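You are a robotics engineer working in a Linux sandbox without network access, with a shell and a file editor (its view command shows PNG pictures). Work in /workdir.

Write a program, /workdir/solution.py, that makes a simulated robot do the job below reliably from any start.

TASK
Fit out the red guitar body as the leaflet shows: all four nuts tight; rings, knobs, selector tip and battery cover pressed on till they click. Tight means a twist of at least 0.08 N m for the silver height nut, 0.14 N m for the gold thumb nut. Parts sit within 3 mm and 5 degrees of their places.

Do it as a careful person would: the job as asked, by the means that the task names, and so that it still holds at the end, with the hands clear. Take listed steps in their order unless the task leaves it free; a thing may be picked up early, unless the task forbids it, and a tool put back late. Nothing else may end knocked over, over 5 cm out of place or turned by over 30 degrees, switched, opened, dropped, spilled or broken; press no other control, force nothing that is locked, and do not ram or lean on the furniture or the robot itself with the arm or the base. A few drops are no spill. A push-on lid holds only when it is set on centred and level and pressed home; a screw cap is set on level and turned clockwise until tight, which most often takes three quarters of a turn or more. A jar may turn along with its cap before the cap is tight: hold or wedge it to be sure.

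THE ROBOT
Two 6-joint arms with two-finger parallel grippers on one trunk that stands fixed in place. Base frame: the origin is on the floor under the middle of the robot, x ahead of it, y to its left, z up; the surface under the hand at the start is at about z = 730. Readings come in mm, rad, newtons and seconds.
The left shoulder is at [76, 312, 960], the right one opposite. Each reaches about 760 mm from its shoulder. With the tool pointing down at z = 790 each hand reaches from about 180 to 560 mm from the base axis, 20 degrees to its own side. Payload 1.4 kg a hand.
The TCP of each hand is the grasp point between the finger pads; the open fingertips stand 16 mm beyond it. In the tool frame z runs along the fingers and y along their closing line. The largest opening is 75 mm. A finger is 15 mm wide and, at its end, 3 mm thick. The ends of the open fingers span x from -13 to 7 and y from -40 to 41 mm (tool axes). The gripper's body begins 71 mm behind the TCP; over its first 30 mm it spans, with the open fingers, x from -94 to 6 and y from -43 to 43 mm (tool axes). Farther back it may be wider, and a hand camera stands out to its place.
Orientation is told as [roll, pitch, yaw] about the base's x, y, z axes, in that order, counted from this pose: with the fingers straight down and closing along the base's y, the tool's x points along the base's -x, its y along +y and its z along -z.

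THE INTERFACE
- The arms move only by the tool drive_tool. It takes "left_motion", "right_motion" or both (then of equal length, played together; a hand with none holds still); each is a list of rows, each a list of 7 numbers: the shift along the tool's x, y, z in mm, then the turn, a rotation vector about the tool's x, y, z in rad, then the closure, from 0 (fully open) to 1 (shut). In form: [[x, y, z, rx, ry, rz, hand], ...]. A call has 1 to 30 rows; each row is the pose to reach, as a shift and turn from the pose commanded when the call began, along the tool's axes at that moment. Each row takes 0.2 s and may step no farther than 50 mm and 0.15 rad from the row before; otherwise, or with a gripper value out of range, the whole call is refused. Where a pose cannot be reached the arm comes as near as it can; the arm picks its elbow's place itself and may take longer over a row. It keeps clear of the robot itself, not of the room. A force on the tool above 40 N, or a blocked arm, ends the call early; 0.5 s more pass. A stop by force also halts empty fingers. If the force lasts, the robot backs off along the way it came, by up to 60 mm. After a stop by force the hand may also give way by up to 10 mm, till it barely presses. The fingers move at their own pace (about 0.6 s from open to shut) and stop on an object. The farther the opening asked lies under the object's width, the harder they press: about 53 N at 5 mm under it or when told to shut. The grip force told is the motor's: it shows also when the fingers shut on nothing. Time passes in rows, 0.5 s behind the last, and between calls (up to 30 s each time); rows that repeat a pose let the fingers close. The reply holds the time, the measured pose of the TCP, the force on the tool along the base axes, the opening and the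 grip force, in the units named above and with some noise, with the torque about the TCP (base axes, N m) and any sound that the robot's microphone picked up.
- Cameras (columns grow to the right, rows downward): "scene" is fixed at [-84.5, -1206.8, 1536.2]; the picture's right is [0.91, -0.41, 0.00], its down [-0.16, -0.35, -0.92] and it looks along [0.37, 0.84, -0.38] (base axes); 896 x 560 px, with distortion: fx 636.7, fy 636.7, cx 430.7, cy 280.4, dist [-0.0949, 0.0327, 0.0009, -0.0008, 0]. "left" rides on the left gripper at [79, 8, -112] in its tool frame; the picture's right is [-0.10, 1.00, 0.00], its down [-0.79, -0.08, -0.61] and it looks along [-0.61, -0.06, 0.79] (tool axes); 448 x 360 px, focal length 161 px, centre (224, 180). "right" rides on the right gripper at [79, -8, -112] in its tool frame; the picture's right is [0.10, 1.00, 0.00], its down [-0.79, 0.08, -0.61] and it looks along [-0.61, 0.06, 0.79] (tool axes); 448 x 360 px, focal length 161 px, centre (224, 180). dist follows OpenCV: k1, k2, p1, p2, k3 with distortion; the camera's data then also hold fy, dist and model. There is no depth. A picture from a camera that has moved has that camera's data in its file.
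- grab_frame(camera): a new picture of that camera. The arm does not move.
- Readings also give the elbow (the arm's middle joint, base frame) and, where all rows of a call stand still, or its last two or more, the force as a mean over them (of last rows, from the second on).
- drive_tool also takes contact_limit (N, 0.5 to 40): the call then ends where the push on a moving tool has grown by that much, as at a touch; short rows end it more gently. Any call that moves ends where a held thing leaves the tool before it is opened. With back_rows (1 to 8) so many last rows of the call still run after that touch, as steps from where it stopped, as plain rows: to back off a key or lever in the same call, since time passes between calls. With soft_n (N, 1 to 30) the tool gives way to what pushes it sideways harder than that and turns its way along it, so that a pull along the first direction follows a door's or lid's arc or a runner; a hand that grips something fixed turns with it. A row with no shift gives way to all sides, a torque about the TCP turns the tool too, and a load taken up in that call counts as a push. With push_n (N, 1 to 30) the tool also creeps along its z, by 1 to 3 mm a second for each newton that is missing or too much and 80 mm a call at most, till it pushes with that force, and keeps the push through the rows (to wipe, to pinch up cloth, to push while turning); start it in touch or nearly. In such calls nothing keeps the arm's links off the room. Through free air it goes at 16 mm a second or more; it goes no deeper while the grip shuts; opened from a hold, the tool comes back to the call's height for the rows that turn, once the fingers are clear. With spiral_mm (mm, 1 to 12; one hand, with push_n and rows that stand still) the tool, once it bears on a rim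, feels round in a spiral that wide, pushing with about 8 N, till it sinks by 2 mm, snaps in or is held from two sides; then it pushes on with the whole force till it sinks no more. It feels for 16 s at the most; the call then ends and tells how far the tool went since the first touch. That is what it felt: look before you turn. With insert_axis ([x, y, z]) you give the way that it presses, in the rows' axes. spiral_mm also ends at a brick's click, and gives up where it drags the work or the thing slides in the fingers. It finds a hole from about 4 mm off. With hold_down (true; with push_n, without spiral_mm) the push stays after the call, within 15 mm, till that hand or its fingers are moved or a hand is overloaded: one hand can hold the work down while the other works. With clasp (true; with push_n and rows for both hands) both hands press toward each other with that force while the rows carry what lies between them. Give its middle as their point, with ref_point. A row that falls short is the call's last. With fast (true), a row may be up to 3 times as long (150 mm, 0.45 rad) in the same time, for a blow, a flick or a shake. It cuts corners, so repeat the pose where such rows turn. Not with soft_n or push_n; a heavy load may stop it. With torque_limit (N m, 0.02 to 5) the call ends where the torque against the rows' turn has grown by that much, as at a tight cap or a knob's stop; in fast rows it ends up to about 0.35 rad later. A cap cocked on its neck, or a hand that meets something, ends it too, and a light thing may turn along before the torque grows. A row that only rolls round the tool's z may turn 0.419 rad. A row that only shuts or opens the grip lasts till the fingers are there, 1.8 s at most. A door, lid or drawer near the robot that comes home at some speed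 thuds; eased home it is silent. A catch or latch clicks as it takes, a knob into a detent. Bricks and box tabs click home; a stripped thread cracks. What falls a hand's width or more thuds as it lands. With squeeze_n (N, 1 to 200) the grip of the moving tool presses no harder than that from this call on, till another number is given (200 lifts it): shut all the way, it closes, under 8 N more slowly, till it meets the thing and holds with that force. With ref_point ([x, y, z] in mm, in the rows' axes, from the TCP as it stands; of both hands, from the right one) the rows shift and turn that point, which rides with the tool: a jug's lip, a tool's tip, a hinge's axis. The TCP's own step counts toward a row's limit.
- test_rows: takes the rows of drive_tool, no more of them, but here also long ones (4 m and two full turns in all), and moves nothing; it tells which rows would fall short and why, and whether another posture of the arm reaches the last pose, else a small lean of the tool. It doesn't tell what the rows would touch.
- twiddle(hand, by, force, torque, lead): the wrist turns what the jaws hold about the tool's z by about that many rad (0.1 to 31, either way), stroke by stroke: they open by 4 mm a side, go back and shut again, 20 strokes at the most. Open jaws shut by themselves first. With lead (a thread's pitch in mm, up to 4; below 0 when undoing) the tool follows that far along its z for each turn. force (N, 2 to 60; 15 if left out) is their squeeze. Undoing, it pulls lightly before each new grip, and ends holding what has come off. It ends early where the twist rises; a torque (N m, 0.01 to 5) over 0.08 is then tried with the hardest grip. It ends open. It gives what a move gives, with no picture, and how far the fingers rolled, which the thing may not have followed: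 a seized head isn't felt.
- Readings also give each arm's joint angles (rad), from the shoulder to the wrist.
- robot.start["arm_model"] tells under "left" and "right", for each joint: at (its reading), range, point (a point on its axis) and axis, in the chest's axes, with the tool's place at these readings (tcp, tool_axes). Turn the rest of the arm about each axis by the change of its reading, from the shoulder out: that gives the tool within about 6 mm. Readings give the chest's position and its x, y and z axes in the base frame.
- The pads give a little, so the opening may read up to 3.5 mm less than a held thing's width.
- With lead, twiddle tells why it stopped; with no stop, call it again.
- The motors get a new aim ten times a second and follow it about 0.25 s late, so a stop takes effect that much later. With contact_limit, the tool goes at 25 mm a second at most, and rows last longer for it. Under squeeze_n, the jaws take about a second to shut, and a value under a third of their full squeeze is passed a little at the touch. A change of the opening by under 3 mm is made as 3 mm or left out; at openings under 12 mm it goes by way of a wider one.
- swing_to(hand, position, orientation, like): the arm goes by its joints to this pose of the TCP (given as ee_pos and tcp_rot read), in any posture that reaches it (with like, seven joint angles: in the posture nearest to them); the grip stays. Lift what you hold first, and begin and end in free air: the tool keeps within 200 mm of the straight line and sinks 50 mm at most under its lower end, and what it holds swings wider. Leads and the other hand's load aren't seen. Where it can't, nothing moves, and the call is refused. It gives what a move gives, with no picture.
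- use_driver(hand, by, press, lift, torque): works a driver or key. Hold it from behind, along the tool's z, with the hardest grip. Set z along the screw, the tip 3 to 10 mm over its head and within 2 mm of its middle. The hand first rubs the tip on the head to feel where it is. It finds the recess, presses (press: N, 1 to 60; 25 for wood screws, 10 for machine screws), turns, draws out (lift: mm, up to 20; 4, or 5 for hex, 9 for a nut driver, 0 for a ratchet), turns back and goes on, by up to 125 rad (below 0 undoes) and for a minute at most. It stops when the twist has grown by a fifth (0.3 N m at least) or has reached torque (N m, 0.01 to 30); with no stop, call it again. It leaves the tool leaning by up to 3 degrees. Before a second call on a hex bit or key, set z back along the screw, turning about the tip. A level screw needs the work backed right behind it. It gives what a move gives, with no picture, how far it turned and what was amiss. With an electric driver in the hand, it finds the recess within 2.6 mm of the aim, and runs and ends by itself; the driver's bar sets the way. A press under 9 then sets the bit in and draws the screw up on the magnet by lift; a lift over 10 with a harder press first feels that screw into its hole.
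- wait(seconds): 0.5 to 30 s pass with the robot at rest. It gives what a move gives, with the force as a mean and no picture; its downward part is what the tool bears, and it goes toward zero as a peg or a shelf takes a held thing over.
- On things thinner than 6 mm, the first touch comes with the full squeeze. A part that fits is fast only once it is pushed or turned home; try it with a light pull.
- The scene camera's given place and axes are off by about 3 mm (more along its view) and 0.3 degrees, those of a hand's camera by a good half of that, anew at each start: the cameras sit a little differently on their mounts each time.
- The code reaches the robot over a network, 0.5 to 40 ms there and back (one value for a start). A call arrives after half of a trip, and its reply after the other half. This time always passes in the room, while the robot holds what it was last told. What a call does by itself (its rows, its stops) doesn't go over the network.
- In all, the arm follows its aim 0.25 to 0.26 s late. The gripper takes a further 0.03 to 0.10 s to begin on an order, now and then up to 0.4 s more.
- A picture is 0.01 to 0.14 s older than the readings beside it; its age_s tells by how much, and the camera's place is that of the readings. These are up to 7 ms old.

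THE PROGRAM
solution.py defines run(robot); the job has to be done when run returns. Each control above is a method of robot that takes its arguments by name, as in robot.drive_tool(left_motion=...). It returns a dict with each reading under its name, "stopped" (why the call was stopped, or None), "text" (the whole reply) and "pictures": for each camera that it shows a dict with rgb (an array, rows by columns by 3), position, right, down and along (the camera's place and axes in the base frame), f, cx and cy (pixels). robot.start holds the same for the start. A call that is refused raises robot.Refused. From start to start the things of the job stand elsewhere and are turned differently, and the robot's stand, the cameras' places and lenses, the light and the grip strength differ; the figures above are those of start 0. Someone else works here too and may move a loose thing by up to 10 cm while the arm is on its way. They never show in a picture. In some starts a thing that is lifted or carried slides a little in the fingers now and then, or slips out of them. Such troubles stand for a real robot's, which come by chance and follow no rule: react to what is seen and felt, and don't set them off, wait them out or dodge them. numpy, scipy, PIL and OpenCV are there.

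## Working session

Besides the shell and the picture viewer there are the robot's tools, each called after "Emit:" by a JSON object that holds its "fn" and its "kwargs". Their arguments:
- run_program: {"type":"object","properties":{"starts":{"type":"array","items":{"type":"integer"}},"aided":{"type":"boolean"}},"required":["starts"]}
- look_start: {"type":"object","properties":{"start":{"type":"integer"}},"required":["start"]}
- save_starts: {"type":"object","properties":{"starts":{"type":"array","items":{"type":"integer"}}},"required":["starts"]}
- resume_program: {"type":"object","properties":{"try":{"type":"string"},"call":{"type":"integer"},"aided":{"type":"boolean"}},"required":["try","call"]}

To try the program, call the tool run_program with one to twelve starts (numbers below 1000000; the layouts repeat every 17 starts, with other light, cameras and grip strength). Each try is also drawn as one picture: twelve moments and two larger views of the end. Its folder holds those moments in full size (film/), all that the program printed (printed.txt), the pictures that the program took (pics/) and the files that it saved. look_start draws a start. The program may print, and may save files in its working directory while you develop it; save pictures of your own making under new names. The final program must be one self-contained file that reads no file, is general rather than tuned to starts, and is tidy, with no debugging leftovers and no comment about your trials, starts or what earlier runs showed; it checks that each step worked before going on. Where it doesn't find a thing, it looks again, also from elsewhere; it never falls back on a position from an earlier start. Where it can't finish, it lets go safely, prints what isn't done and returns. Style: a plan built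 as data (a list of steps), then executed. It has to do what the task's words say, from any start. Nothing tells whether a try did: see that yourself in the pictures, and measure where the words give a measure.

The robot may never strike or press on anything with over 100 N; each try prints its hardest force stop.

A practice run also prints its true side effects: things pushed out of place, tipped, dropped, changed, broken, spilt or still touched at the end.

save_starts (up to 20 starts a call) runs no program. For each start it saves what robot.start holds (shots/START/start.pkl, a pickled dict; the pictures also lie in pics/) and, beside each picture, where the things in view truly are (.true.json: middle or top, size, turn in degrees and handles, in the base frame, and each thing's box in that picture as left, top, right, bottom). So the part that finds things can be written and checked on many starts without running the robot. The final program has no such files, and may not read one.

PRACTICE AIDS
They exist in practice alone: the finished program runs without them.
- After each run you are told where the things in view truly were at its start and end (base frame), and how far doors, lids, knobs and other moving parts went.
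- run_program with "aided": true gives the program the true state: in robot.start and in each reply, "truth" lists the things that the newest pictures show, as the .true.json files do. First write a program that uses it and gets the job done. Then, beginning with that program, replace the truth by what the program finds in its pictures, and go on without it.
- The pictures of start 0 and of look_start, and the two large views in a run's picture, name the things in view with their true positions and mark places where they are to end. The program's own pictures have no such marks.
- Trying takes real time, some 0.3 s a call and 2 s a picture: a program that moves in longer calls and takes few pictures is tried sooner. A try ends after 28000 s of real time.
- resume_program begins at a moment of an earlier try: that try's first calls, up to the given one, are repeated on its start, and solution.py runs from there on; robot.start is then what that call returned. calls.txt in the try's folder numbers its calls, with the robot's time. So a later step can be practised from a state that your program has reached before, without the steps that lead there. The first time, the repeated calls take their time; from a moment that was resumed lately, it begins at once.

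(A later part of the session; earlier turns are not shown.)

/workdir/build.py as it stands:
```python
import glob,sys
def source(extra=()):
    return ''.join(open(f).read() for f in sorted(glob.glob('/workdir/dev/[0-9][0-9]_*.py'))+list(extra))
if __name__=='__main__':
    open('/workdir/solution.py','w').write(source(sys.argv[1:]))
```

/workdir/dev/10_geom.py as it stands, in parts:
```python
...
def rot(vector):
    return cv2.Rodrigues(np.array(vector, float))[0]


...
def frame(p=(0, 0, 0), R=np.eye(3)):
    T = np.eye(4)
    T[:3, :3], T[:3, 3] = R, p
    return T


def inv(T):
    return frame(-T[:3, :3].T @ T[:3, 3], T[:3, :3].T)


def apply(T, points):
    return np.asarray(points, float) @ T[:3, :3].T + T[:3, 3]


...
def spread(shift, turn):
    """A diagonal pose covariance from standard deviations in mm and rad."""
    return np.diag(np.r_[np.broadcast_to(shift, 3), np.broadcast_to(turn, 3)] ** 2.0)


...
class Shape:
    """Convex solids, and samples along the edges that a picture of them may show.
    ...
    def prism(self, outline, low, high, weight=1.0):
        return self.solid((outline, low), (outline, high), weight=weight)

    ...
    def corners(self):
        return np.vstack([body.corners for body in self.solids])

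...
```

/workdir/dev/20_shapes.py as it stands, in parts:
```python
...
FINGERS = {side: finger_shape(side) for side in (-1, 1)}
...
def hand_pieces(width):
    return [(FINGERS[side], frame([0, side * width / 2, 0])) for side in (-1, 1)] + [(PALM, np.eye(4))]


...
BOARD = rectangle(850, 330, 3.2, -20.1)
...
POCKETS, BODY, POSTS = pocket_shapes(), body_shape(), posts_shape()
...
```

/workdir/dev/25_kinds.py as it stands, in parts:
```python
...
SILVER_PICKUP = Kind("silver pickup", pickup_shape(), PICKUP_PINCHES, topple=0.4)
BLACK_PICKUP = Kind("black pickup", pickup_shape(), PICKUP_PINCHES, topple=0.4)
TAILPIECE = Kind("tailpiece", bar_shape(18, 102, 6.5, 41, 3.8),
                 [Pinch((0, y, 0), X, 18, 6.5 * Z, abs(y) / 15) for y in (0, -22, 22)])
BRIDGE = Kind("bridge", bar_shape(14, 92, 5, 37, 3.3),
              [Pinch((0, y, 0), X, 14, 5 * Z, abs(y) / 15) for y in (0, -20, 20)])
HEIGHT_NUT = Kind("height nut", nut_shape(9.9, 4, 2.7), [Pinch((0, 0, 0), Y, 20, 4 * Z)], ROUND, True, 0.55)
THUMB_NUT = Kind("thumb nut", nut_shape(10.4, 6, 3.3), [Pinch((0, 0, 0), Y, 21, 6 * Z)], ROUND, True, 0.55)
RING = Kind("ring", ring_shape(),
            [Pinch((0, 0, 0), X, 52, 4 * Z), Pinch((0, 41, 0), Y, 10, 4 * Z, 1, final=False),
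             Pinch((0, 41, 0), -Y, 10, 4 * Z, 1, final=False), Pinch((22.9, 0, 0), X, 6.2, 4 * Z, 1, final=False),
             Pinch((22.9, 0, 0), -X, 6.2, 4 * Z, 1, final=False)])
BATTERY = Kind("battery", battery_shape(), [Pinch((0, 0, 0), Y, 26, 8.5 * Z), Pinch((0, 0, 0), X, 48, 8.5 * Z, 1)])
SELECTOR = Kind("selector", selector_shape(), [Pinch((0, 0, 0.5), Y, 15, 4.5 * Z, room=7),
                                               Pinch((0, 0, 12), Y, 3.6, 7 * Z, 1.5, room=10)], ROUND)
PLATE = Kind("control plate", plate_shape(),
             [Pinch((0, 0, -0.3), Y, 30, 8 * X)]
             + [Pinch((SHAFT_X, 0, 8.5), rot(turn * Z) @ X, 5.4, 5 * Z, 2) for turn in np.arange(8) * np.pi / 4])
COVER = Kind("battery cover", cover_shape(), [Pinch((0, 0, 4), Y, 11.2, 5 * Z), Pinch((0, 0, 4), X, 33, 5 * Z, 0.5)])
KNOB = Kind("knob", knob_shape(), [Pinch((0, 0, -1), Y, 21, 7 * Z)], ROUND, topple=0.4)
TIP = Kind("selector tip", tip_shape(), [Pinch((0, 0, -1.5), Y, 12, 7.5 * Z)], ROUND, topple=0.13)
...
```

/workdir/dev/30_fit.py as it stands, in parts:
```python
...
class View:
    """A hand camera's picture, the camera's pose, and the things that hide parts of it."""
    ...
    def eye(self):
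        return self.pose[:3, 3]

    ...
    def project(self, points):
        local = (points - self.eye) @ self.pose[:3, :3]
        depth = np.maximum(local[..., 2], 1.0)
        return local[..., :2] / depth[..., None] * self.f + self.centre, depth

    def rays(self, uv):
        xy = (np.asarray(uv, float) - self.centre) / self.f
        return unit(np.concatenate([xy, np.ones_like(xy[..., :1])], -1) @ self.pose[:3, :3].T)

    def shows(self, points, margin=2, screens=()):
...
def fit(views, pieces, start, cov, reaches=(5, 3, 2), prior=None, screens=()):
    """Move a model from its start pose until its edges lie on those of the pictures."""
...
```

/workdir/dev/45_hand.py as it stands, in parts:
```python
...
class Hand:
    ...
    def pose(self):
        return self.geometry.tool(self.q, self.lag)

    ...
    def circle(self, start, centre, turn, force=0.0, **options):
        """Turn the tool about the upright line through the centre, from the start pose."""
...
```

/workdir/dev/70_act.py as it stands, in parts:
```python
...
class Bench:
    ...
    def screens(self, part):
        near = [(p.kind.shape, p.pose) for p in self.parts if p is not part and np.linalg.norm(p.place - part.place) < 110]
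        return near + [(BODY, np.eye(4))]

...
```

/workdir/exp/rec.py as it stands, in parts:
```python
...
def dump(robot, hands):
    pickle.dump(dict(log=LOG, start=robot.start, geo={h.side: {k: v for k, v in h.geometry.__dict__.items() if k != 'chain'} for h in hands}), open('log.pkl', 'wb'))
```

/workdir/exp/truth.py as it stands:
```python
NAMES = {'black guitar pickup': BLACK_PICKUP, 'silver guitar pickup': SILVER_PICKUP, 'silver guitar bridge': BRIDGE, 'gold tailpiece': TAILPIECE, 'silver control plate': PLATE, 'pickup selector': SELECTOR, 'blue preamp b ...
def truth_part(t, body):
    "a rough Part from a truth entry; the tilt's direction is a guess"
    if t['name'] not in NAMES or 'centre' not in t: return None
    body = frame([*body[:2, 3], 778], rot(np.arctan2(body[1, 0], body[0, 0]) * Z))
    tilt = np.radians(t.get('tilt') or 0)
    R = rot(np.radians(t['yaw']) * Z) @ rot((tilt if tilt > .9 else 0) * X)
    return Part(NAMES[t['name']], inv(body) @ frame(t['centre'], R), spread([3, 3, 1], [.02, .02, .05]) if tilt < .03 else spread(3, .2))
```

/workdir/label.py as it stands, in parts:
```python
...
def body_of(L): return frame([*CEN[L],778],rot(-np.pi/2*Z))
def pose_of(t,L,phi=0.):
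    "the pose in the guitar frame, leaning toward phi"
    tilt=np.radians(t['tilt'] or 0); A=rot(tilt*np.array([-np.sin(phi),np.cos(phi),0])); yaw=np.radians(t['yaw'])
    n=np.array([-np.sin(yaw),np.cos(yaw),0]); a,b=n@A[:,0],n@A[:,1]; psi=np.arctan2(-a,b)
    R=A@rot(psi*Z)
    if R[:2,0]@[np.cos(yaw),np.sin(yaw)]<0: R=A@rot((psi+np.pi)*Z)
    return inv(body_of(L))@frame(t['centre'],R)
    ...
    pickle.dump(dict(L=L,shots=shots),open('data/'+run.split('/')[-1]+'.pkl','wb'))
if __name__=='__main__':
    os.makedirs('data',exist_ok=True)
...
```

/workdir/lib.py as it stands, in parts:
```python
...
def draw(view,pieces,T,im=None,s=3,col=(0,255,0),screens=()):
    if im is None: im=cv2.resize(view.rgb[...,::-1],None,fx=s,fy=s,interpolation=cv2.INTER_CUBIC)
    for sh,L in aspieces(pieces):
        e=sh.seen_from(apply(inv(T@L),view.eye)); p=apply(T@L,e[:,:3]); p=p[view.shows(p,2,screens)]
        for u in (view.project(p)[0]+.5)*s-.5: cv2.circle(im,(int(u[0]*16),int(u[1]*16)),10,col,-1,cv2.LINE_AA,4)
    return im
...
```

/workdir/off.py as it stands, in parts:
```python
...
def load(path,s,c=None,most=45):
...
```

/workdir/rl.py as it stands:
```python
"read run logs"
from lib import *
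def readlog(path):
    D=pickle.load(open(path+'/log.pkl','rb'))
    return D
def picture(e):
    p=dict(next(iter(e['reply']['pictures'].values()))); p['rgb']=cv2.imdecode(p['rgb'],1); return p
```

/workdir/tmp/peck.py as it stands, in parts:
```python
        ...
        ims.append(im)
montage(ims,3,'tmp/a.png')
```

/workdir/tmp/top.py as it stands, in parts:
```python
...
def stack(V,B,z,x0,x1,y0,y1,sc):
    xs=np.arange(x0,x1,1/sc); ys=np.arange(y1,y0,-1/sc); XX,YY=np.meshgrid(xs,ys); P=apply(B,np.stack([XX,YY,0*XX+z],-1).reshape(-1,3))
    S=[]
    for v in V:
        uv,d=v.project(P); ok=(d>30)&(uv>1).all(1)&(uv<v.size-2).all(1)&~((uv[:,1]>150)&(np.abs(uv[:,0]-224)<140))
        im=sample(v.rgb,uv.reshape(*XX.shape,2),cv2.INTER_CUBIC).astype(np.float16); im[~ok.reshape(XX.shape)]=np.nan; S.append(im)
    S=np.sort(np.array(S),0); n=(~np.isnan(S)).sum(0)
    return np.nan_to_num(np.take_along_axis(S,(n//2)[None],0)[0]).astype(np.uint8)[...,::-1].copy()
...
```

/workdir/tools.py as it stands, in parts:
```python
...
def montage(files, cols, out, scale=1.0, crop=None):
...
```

```bash
cd /workdir && cat > label2.py <<'E'
"full poses of all parts in the labelled pictures -> data/poses.pkl"
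from label import *
def load_all(): return {f:pickle.load(open(f,'rb')) for f in sorted(glob.glob('/workdir/data/0*.pkl'))}
def view_of(s):
    p=dict(s['pic']); p['rgb']=cv2.imdecode(p['rgb'],1)
    v=View(p,s['camera'],[(sh,s['tool']@l) for sh,l in hand_pieces(s['width'])]); v.tool=s['tool']; return v
def key(L,t): return (L,t['name'],*np.round(t['centre']).astype(int).tolist(),int(t['yaw']),int(t['tilt'] or 0))
def canon(keys,k):
    for o in keys:
        if o[:2]==k[:2] and np.abs(np.subtract(o[2:5],k[2:5])).max()<=2 and abs(o[6]-k[6])<4: return o
    return k
if __name__=='__main__':
    groups={}
    for f,d in load_all().items():
        for s in d['shots']:
            for t in s['things']:
                k=canon(groups,key(d['L'],t)); groups.setdefault(k,(t,[]))[1].append(s)
    poses={}; ims=[]
    for k,(t,ss) in sorted(groups.items()):
        L=k[0]; kind=NAMES[k[1]]; P=pose_of(t,L)
        if k[6]>=3 and k[6]<178:
            ss=sorted([s for s in ss if s['score']>.45],key=lambda s:np.linalg.norm(s['camera'][:3,3]-P[:3,3]))[:5]; vs=[view_of(s) for s in ss]
            if not vs: poses[k]=None; continue
            rs=[fit(vs,kind.shape,pose_of(t,L,phi),spread(.7,.08),(3,2)) for phi in np.arange(24)*np.pi/12]
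            r=max(rs,key=lambda r:r.score); P=r.pose
            other=max([o.score for o in rs if o.pose[:2,2]@P[:2,2]<0],default=0)
            if k[6]>20:
              for v in vs[:2]:
                im=draw(v,kind.shape,P,s=4); u=(v.project(P[:3,3]+P[:3,2]*kind.top)[0]+.5)*4; cv2.circle(im,tuple(u.astype(int).tolist()),4,(255,0,255),-1)
                c=cut(im,v,P[:3,3],(max(kind.radius,kind.top)+8)*161/v.project(P[:3,3])[1],4,150); cv2.putText(c,'%d T%d %.2f/%.2f'%(L,k[6],r.score,other),(2,12),0,.42,(0,255,255),1); ims.append(c)
        poses[k]=P
    pickle.dump(poses,open('data/poses.pkl','wb')); montage(ims,10,'tmp/a.png'); print(len(poses),len(ims),[k for k,v in poses.items() if v is None])
E
time python3 label2.py 2>&1 | tail
```

```text
Traceback (most recent call last):
  File "/workdir/label2.py", line 30, in <module>
    c=cut(im,v,P[:3,3],(max(kind.radius,kind.top)+8)*161/v.project(P[:3,3])[1],4,150); cv2.putText(c,'%d T%d %.2f/%.2f'%(L,k[6],r.score,other),(2,12),0,.42,(0,255,255),1); ims.append(c)
  File "/workdir/lib.py", line 42, in cut
    o=cv2.getRectSubPix(im,(int(2*r*s),)*2,(float(u[0]),float(u[1])))[::-1,::-1].copy()
      ~~~~~~~~~~~~~~~~~^^^^^^^^^^^^^^^^^^^^^^^^^^^^^^^^^^^^^^^^^^^^^^
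cv2.error: OpenCV(4.12.0) /io/opencv/modules/core/src/alloc.cpp:73: error: (-4:Insufficient memory) Failed to allocate 11049464163 bytes in function 'OutOfMemoryError'

real	0m41.986s
user	0m35.743s
sys	0m6.470s
```

View /workdir/tmp/a.png

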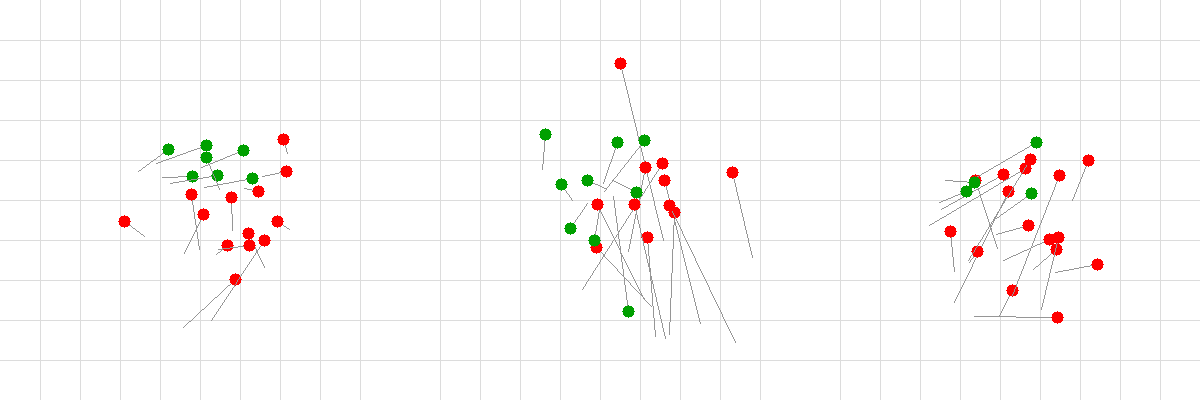

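```bash
cd /workdir && python3 - <<'E'
s=open('label2.py').read()
s=s.replace("ss=sorted([s for s in ss if s['score']>.45],key=lambda s:np.linalg.norm(s['camera'][:3,3]-P[:3,3]))[:5]; vs=[view_of(s) for s in ss]",
"ss=sorted([s for s in ss if s['score']>.45],key=lambda s:np.linalg.norm(s['camera'][:3,3]-P[:3,3]))[:14]; vs=[view_of(s) for s in ss]; vs=[v for v in vs if v.shows(P[None,:3,3],15)[0]][:5]")
open('label2.py','w').write(s)
E
time python3 label2.py 2>&1 | tail -5 | cut -c1-600
```

```text
292 80 []
real	0m26.031s
user	0m25.353s
sys	0m0.588s
```

View /workdir/tmp/a.png

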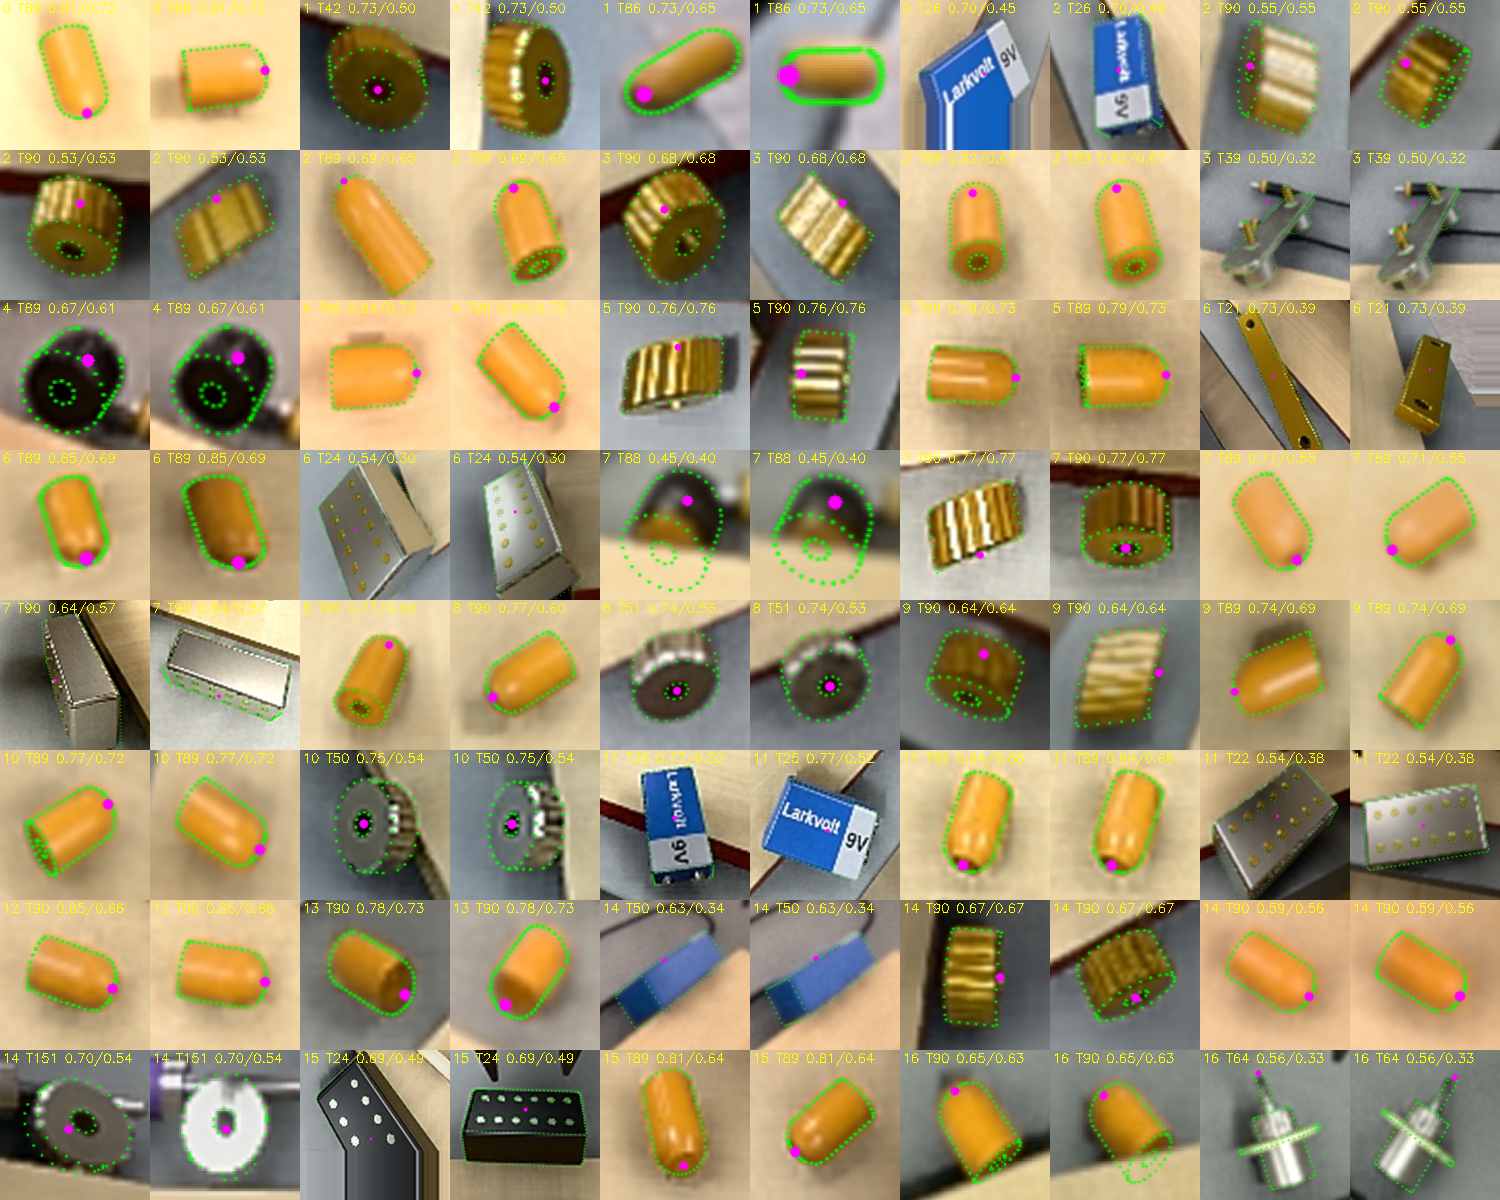

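```bash
cd /workdir && cat > label3.py <<'E'
"per-pixel labels -> data/set_RUN.pkl"
from label2 import *
ORDER=[TAILPIECE,HEIGHT_NUT,BRIDGE,THUMB_NUT,SILVER_PICKUP,BLACK_PICKUP,RING,BATTERY,SELECTOR,PLATE,COVER,TIP,KNOB]
COUNT={k:2 if k in (HEIGHT_NUT,THUMB_NUT,RING,KNOB) else 1 for k in ORDER}
SLAB=Shape().prism(BOARD,-48,-36,weight=0)
def cast(v,shape,T,box=None):
    "depth and local point of the first hit for the pixels of a box"
    uv,d=v.project(apply(T,shape.corners()))
    if box is None:
        if d.max()<15: return None
        lo=np.clip(np.floor(uv.min(0)),0,v.size).astype(int); hi=np.clip(np.ceil(uv.max(0))+1,0,v.size).astype(int)
        if (hi<=lo).any() or d.min()<2: return None
        box=(slice(lo[1],hi[1]),slice(lo[0],hi[0]))
    yy,xx=np.mgrid[box]; B=inv(T); r=v.rays(np.stack([xx,yy],-1))@B[:3,:3].T; e=apply(B,v.eye); best=np.full(xx.shape,np.inf)
    for s in shape.solids:
        a=s.planes[:,:3]@e+s.planes[:,3]; b=r@s.planes[:,:3].T; t=-a/np.where(abs(b)<1e-9,1e-9,b)
        en=np.where(b<0,t,0).max(-1); le=np.where(b>=0,t,1e9).min(-1); best=np.where((le>en)&(en>5),np.minimum(best,en),best)
    return box,best,e+r*np.where(np.isfinite(best),best,0)[...,None]
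def render(v,parts,unsure):
    cls=np.zeros(v.size[::-1],np.uint8); up=cls.copy(); depth=np.full(cls.shape,np.inf)
    for kind,T in parts:
        c=cast(v,kind.shape,T)
        if c is None: continue
        box,d,p=c
        for sh,S in [*v.screens[:2],(BODY,np.eye(4)),(SLAB,np.eye(4))]:
            d=np.where(cast(v,sh,S,box)[1]<d-(0 if sh in FINGERS.values() else 4),np.inf,d)
        m=d<depth[box]; depth[box][m]=d[m]; cls[box][m]=ORDER.index(kind)+1
        z=abs(p[...,2])/kind.top if kind.two_sided else (p[...,2]-kind.bottom)/(kind.top-kind.bottom)
        up[box][m]=(np.clip(z,0,1)*255)[m]
    for kind,T in unsure:
        uv,d=v.project(apply(T,kind.corners))
        if d.min()>15:
            m=cv2.dilate(cv2.fillConvexPoly(np.zeros_like(cls),cv2.convexHull(uv.astype(np.int32)),1),np.ones((7,7),np.uint8))>0; cls[m&(cls==0)]=255
    return cls,up
if __name__=='__main__':
    poses=pickle.load(open('data/poses.pkl','rb'))
    for k in poses:
        if k[0]==7 and 'knob' in k[1] and k[6]>80: poses[k]=poses[k]@frame(R=rot(np.pi*X))
    for f in sys.argv[1:]:
        d=pickle.load(open(f,'rb')); L=d['L']; out=[]; mine=[k for k in poses if k[0]==L]
        ever={canon(poses,key(L,t)) for s in d['shots'] for t in s['things']}
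        for s in d['shots']:
            if s['score']<.42: continue
            v=view_of(s); now={canon(poses,key(L,t)) for t in s['things']}; parts=[]; unsure=[]
            for name,kind in NAMES.items():
                a=[k for k in now if k[1]==name]; b=[k for k in mine if k[1]==name]; c=[k for k in ever if k[1]==name]
                sure=a if len(a)>=COUNT[kind] else b if len(b)<=COUNT[kind] else a
                parts+=[(kind,poses[k]) for k in sure]
                if len(sure)<COUNT[kind]: unsure+=[(kind,poses[k]) for k in b if k not in sure]
            cls,up=render(v,parts,unsure)
            uv=[v.project(T[:3,3])[0] for kind,T in parts if v.shows(T[None,:3,3],-3)[0]]
            out.append(dict(png=s['pic']['rgb'],lab=cv2.imencode('.png',np.dstack([cls,up,up*0]))[1],spots=np.array(uv).reshape(-1,2),parts=[(k.name,T) for k,T in parts],camera=s['camera'],tool=s['tool'],width=s['width'],f=s['pic']['f'],cx=s['pic']['cx'],cy=s['pic']['cy']))
        pickle.dump(out,open(f.replace('data/','data/set_'),'wb')); print(f,len(out),end='; ',flush=True)
E
export OMP_NUM_THREADS=1 OPENBLAS_NUM_THREADS=1; time (ls data/0*.pkl | xargs -n 11 -P 2 python3 label3.py 2>&1 | tail -5 | cut -c1-900)
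python3 - <<'E'
from lib import *
rng=np.random.default_rng(1); ims=[]; pal=rng.integers(0,255,(256,3)); pal[255]=(255,0,255)
for f in rng.choice(glob.glob('data/set_*'),6,False):
    d=pickle.load(open(f,'rb')); s=d[rng.integers(len(d))]; im=cv2.imdecode(s['png'],1)[...,::-1]; lab=cv2.imdecode(s['lab'],1)
    im=cv2.resize(im,None,fx=1.3,fy=1.3); c=cv2.resize(lab[...,0],None,fx=1.3,fy=1.3,interpolation=0); e=(cv2.morphologyEx(c,cv2.MORPH_GRADIENT,np.ones((2,2)))>0); im[e]=pal[cv2.dilate(c,np.ones((2,2)))[e]]; ims.append(im[::-1,::-1])
montage(ims,3,'tmp/a.png')
E
```

```text
data/017_start21.pkl 54; data/009_start0.pkl 58; data/010_start1.pkl 42; data/010_start10.pkl 11; data/017_start25.pkl 55; data/010_start2.pkl 44; data/010_start3.pkl 11; data/017_start26.pkl 56; data/010_start5.pkl 51; data/017_start27.pkl 54; data/010_start6.pkl 40; data/017_start28.pkl 60; data/010_start7.pkl 53; data/010_start8.pkl 11; data/017_start29.pkl 56; data/017_start19.pkl 56; data/017_start30.pkl 53; data/017_start20.pkl 54; data/017_start31.pkl 56; data/017_start32.pkl 56; data/017_start33.pkl 54; 
real	0m20.033s
user	0m35.134s
sys	0m0.459s
```

View /workdir/tmp/a.png

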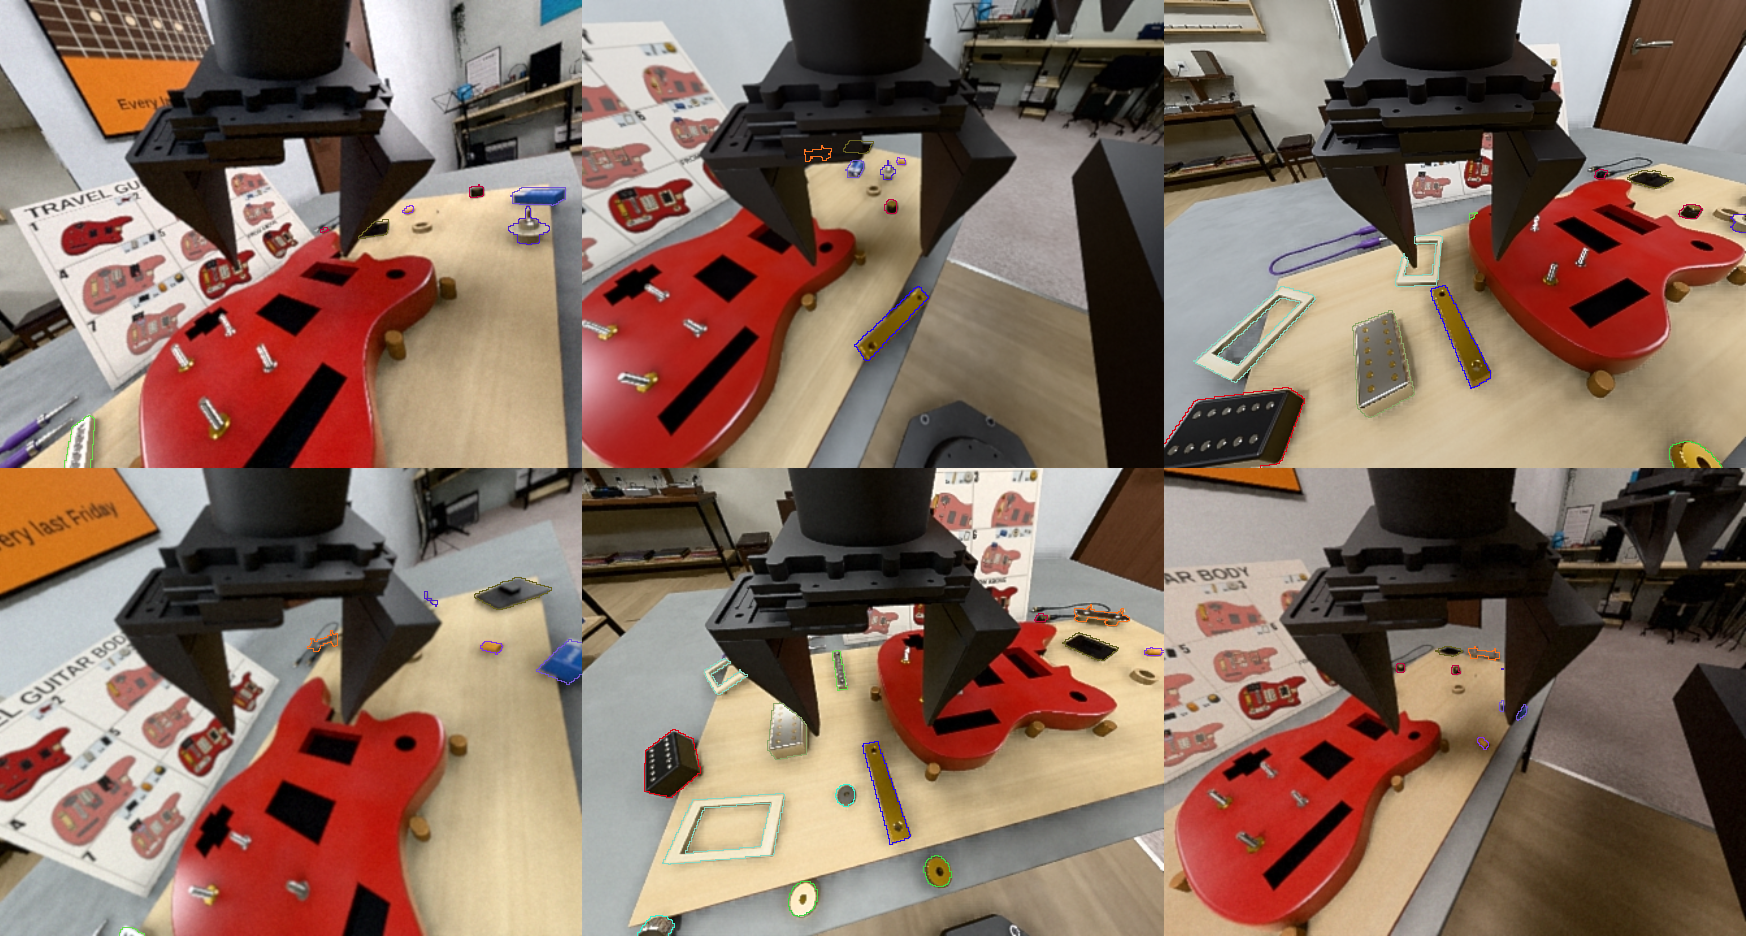

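```bash
cd /workdir && python3 - <<'E'
s=open('label3.py').read()
s=s.replace("        m=d<depth[box]; depth[box][m]=d[m]; cls[box][m]=ORDER.index(kind)+1\n",
"        m=d<depth[box]; depth[box][m]=d[m]; cls[box][m]=ORDER.index(kind)+1\n        cls[box][m&(cast(v,*v.screens[2],box)[1]<d)]=255\n")
open('label3.py','w').write(s)
E
export OMP_NUM_THREADS=1 OPENBLAS_NUM_THREADS=1; ls data/0*.pkl | xargs -n 11 -P 2 python3 label3.py >/dev/null
cat > net.py <<'E'
"a small U-shaped net in numpy, and its training: net.py OUT steps [init] [holdout]"
import os; os.environ['OMP_NUM_THREADS']=os.environ['OPENBLAS_NUM_THREADS']='1'
import numpy as np, cv2, pickle, glob, sys, time
from scipy.linalg.blas import sgemm
cv2.setNumThreads(1)
WIDTHS=(20,32,40,40); NC=14; f4=np.float32
def shapes():
    a,b,c,d=WIDTHS
    return [(9,12,a),(9,a,a), (1,4*a,b),(9,b,b),(9,b,b), (1,4*b,c),(9,c,c),(9,c,c), (1,4*c,d),(9,d,d), (1,d,c),(1,c,b),(9,b,b),(1,b,a),(9,a,a),(1,a,NC+1)]
def init(rng):
    P=[]
    for i,(k,m,n) in enumerate(shapes()):
        g=.35 if (k==9 and i>0) or i in(10,11,13,15) else 1
        P+=[(rng.standard_normal((k,m,n))*g*(2/(k*m))**.5).astype(f4),np.zeros(n,f4)]
    P[-1][0]=3; return P
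def s2d(x):
    N,H,W,C=x.shape; return x.reshape(N,H//2,2,W//2,2,C).transpose(0,1,3,2,4,5).reshape(N,H//2,W//2,4*C)
def d2s(x):
    N,H,W,C=x.shape; return x.reshape(N,H,W,2,2,C//4).transpose(0,1,3,2,4,5).reshape(N,2*H,2*W,C//4)
def pad(x):
    N,H,W,C=x.shape; o=np.zeros((N,H+2,W+2,C),f4); o[:,1:-1,1:-1]=x; return o
class Tape:
    def __init__(s,P): s.P,s.G,s.i=P,[None]*len(P),0
    def conv(s,x,relu=True):
        i=s.i; s.i+=2; W,b=s.P[i:i+2]; N,H,Wd,C=x.shape; n=W.shape[2]
        if len(W)==1:
            xf=x.reshape(-1,C); y=(xf@W[0]).reshape(N,H,Wd,n); y+=b
        else:
            xf=pad(x).reshape(-1,C); o=np.zeros((len(xf),n),f4); m=Wd+3; M=len(xf)-2*m; offs=[r*(Wd+2)+c for r in range(3) for c in range(3)]
            for k,off in enumerate(offs): sgemm(1.,W[k].T,xf[off:off+M].T,1.,o[m:m+M].T,overwrite_c=1)
            y=o.reshape(N,H+2,Wd+2,n)[:,1:-1,1:-1]+b
        if relu: np.maximum(y,0,out=y)
        def back(g):
            if relu: g=g*(y>0)
            gf=g.reshape(-1,n); s.G[i+1]=np.ones(len(gf),f4)@gf
            if len(W)==1: s.G[i]=(xf.T@gf)[None]; return (gf@W[0].T).reshape(x.shape)
            gp=pad(g).reshape(-1,n)[m:m+M]; s.G[i]=np.stack([xf[off:off+M].T@gp for off in offs])
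            if i==0: return None
            dx=np.zeros_like(xf)
            for k,off in enumerate(offs): sgemm(1.,W[k].T,gp.T,1.,dx[off:off+M].T,trans_a=1,overwrite_c=1)
            return dx.reshape(N,H+2,Wd+2,C)[:,1:-1,1:-1]
        return y,back
    def run(s,x):
        backs=[]; skips=[]; sg={}
        def res(x):
            y,b=s.conv(x); backs.append(lambda g:g+b(g)); return x+y
        for level,n in enumerate((1,2,2,1)):
            x,b=s.conv(s2d(x)); backs.append((lambda g,b=b,level=level:d2s(b(g))+sg[level-1]) if level else b)
            for _ in range(n): x=res(x)
            skips.append(x)
        for level,n in ((2,0),(1,1),(0,1)):
            y,b=s.conv(x,False); N,H,W,C=y.shape
            x=(skips[level].reshape(N,H,2,W,2,C)+y[:,:,None,:,None]).reshape(N,2*H,2*W,C)
            def up(g,b=b,level=level,sh=(N,H,2,W,2,C)):
                sg[level]=g; g=g.reshape(sh); return b(g[:,:,0,:,0]+g[:,:,0,:,1]+g[:,:,1,:,0]+g[:,:,1,:,1])
            backs.append(up)
            for _ in range(n): x=res(x)
        y,b=s.conv(x,False); backs.append(b); s.backs=backs; return y
    def backward(s,g):
        for b in s.backs[::-1]: g=b(g)
        return s.G
def prep(rgb): return np.sqrt(rgb.astype(f4)/255)*4-2.4
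def predict(P,rgb):
    y=Tape(P).run(prep(cv2.copyMakeBorder(rgb,0,-rgb.shape[0]%16,0,0,cv2.BORDER_REPLICATE))[None])[0,:rgb.shape[0]//2]
    e=np.exp(y[...,:NC]-y[...,:NC].max(-1,keepdims=True)); return e/e.sum(-1,keepdims=True),y[...,NC]
def load(files):
    D=[]
    for f in files:
        for s in pickle.load(open(f,'rb')): D.append(dict(png=cv2.imencode('.jpg',cv2.imdecode(s['png'],1),[cv2.IMWRITE_JPEG_QUALITY,97,cv2.IMWRITE_JPEG_SAMPLING_FACTOR,cv2.IMWRITE_JPEG_SAMPLING_FACTOR_444])[1],lab=s['lab'],spots=s['spots'],hard=[],w=s.get('weight',1.)))
    return D
S=80
def crops(rng,s,n):
    im=cv2.imdecode(s['png'],1); lab=cv2.imdecode(s['lab'],1); out=[]
    for _ in range(n):
        u=rng.random()
        c=s['hard'][rng.integers(len(s['hard']))]+rng.normal(0,8,2) if u<.2 and len(s['hard']) else s['spots'][rng.integers(len(s['spots']))]+rng.normal(0,14,2) if u<.8 and len(s['spots']) else rng.random(2)*[448,360]
        a=rng.uniform(0,2*np.pi) if rng.random()<.5 else rng.normal(0,.3); k=np.exp(rng.uniform(-.35,.3)); A=k*np.array([[np.cos(a),-np.sin(a)],[np.sin(a),np.cos(a)]])@(np.eye(2)+rng.normal(0,.05,(2,2)))*[rng.choice([-1,1]),1]
        t=c-A@[(S-1)/2]*2 if False else c-A@np.array([(S-1)/2]*2)
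        x=cv2.warpAffine(im,np.c_[A,t],(S,S),flags=cv2.INTER_CUBIC|cv2.WARP_INVERSE_MAP,borderMode=cv2.BORDER_REPLICATE).astype(f4)/255
        y=cv2.warpAffine(lab,np.c_[2*A,t+A@[.5,.5]],(S//2,S//2),flags=cv2.INTER_NEAREST|cv2.WARP_INVERSE_MAP,borderValue=(255,0,0))
        if rng.random()<.4: x=cv2.GaussianBlur(x,(0,0),rng.uniform(.4,1.1))
        elif rng.random()<.3: x=x+rng.uniform(0,1)*(x-cv2.GaussianBlur(x,(0,0),1))
        g=x.mean(-1,keepdims=True); x=np.clip(g+(x-g)*f4(np.exp(rng.normal(0,.12))),0,1)**f4(np.exp(rng.normal(0,.12)))*np.exp(rng.normal(0,.17)+rng.normal(0,.05,3)).astype(f4)
        x=x+rng.standard_normal(x.shape,f4)*f4(rng.uniform(0,.015))
        out.append((prep(np.clip(x,0,1)*255),y))
    return out
def score(P,D,mine=False):
    I=np.zeros(NC); U=np.zeros(NC)
    for s in D:
        p,h=predict(P,cv2.imdecode(s['png'],1)); lab=cv2.imdecode(s['lab'],1)[::2,::2,0]; c=p.argmax(-1); ok=lab<255
        I+=np.bincount(lab[ok&(c==lab)],minlength=NC); U+=np.bincount(lab[ok],minlength=NC)+np.bincount(c[ok&(c!=lab)],minlength=NC)
        if mine: s['hard']=np.argwhere(cv2.erode((ok&(c!=lab)).astype(np.uint8),np.ones((2,2))))[:,::-1]*2.
    return (I/np.maximum(U,1)).round(2)
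if __name__=='__main__':
    out,steps=sys.argv[1],int(sys.argv[2]); rng=np.random.default_rng(); files=sorted(glob.glob('data/set_*'))
    P=pickle.load(open(sys.argv[3],'rb')) if len(sys.argv)>3 and sys.argv[3]!='-' else init(rng); held=sys.argv[4].split(',') if len(sys.argv)>4 else []
    V=load([f for f in files if any(h in f for h in held)]); D=load([f for f in files if not any(h in f for h in held)]); w=np.array([s['w'] for s in D]); w/=w.sum()
    M=[0*p for p in P]; Q=[0*p for p in P]; t0=time.time(); run=0; pool=[]; peak=float(os.environ.get('LR',2.5e-3))
    for it in range(1,steps+1):
        if len(pool)<200:
            for i in rng.choice(len(D),40,p=w): pool+=crops(rng,D[i],6)
            pool=[pool[i] for i in rng.permutation(len(pool))]
        B,pool=pool[:16],pool[16:]; x=np.stack([b[0] for b in B]); lab=np.stack([b[1] for b in B]); c=lab[...,0]; ok=c<255; fg=ok&(c>0)
        T=Tape(P); y=T.run(x); z=y[...,:NC]; e=np.exp(z-z.max(-1,keepdims=True)); p=e/(e@np.ones(NC,f4))[...,None]
        hot=np.eye(256,NC,dtype=f4)[c]; wt=(ok+fg*.5).astype(f4)/c.size; g=np.empty_like(y); g[...,:NC]=(p-hot)*wt[...,None]
        d=y[...,NC]-lab[...,1]/f4(255); g[...,NC]=np.clip(d*8,-1,1)*fg*(1/c.size)
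        run=.995*run+.005*float((-np.log((p*hot).sum(-1)+1e-6)*wt).sum()); G=T.backward(g)
        n=sum(float((a*a).sum()) for a in G)**.5; k=f4(min(1,.5/n)); lr=peak*min(it/500,1)*(.01+.99*.5*(1+np.cos(np.pi*it/steps)))
        for a,m,q,gr in zip(P,M,Q,G):
            gr=gr*k; m*=.9; m+=.1*gr; q*=.99; q+=.01*gr*gr; a*=f4(1-lr*.02); a-=f4(lr*(1-.99**it)**.5/(1-.9**it))*m/(np.sqrt(q)+1e-8)
        if it%5000==0 or it in(100,1000,steps):
            if it>=5000: score(P,[D[i] for i in rng.permutation(len(D))[:600]],True)
            print(it,'%.0fs loss %.4f up %.3f'%(time.time()-t0,run,np.abs(d[fg]).mean()),score(P,V[::2]) if V else '',flush=True); pickle.dump(P,open(out,'wb'))
E
sed -i 's/t=c-A@\[(S-1)\/2\]\*2 if False else c-A@np.array/t=c-A@np.array/' net.py
nohup python3 net.py data/net1.pkl 60000 - start29,start31 > tmp/net1.log 2>&1 &
sleep 100; cat tmp/net1.log
python3 - <<'E'
from label import *
for f in sorted(glob.glob('runs/017*')):
    L=int(f.split('start')[1])%17; d=readlog(f); o={}
    for e in d['log']:
        for t in (e.get('reply') or {}).get('truth') or []:
            if t['name'] not in NAMES and 'board' not in t['name'] and 'body' not in t['name']: o[(t['name'].split()[-1],*apply(inv(body_of(L)),t['centre'])[:2].round().astype(int).tolist())]=t.get('yaw')
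    print(L,' '.join('%s(%d,%d)%s'%(*k,'y%d'%v if k[0]=='leaflet' else '') for k,v in sorted(o.items())[:9]))
E
```

```text
100 8s loss 0.3664 up 0.335 [0.97 0.22 0.   0.   0.   0.   0.   0.   0.   0.   0.   0.   0.   0.  ]
1000 71s loss 0.5462 up 0.247 [0.97 0.6  0.06 0.03 0.36 0.25 0.03 0.29 0.19 0.07 0.05 0.02 0.18 0.18]
2 lead(384,194) plug(272,173)
3 
4 lead(-388,194) lead(384,194) plug(-280,173) plug(-280,215) plug(272,173) plug(272,215)
8 
9 lead(-388,194) lead(384,194) plug(-280,173) plug(271,173) plug(272,215)
10 
11 
12 
13 lead(-388,194) lead(384,194) leaflet(16,305)y-93 plug(-280,173) plug(-280,215) plug(272,173) plug(272,215)
14 
15 
16 
```

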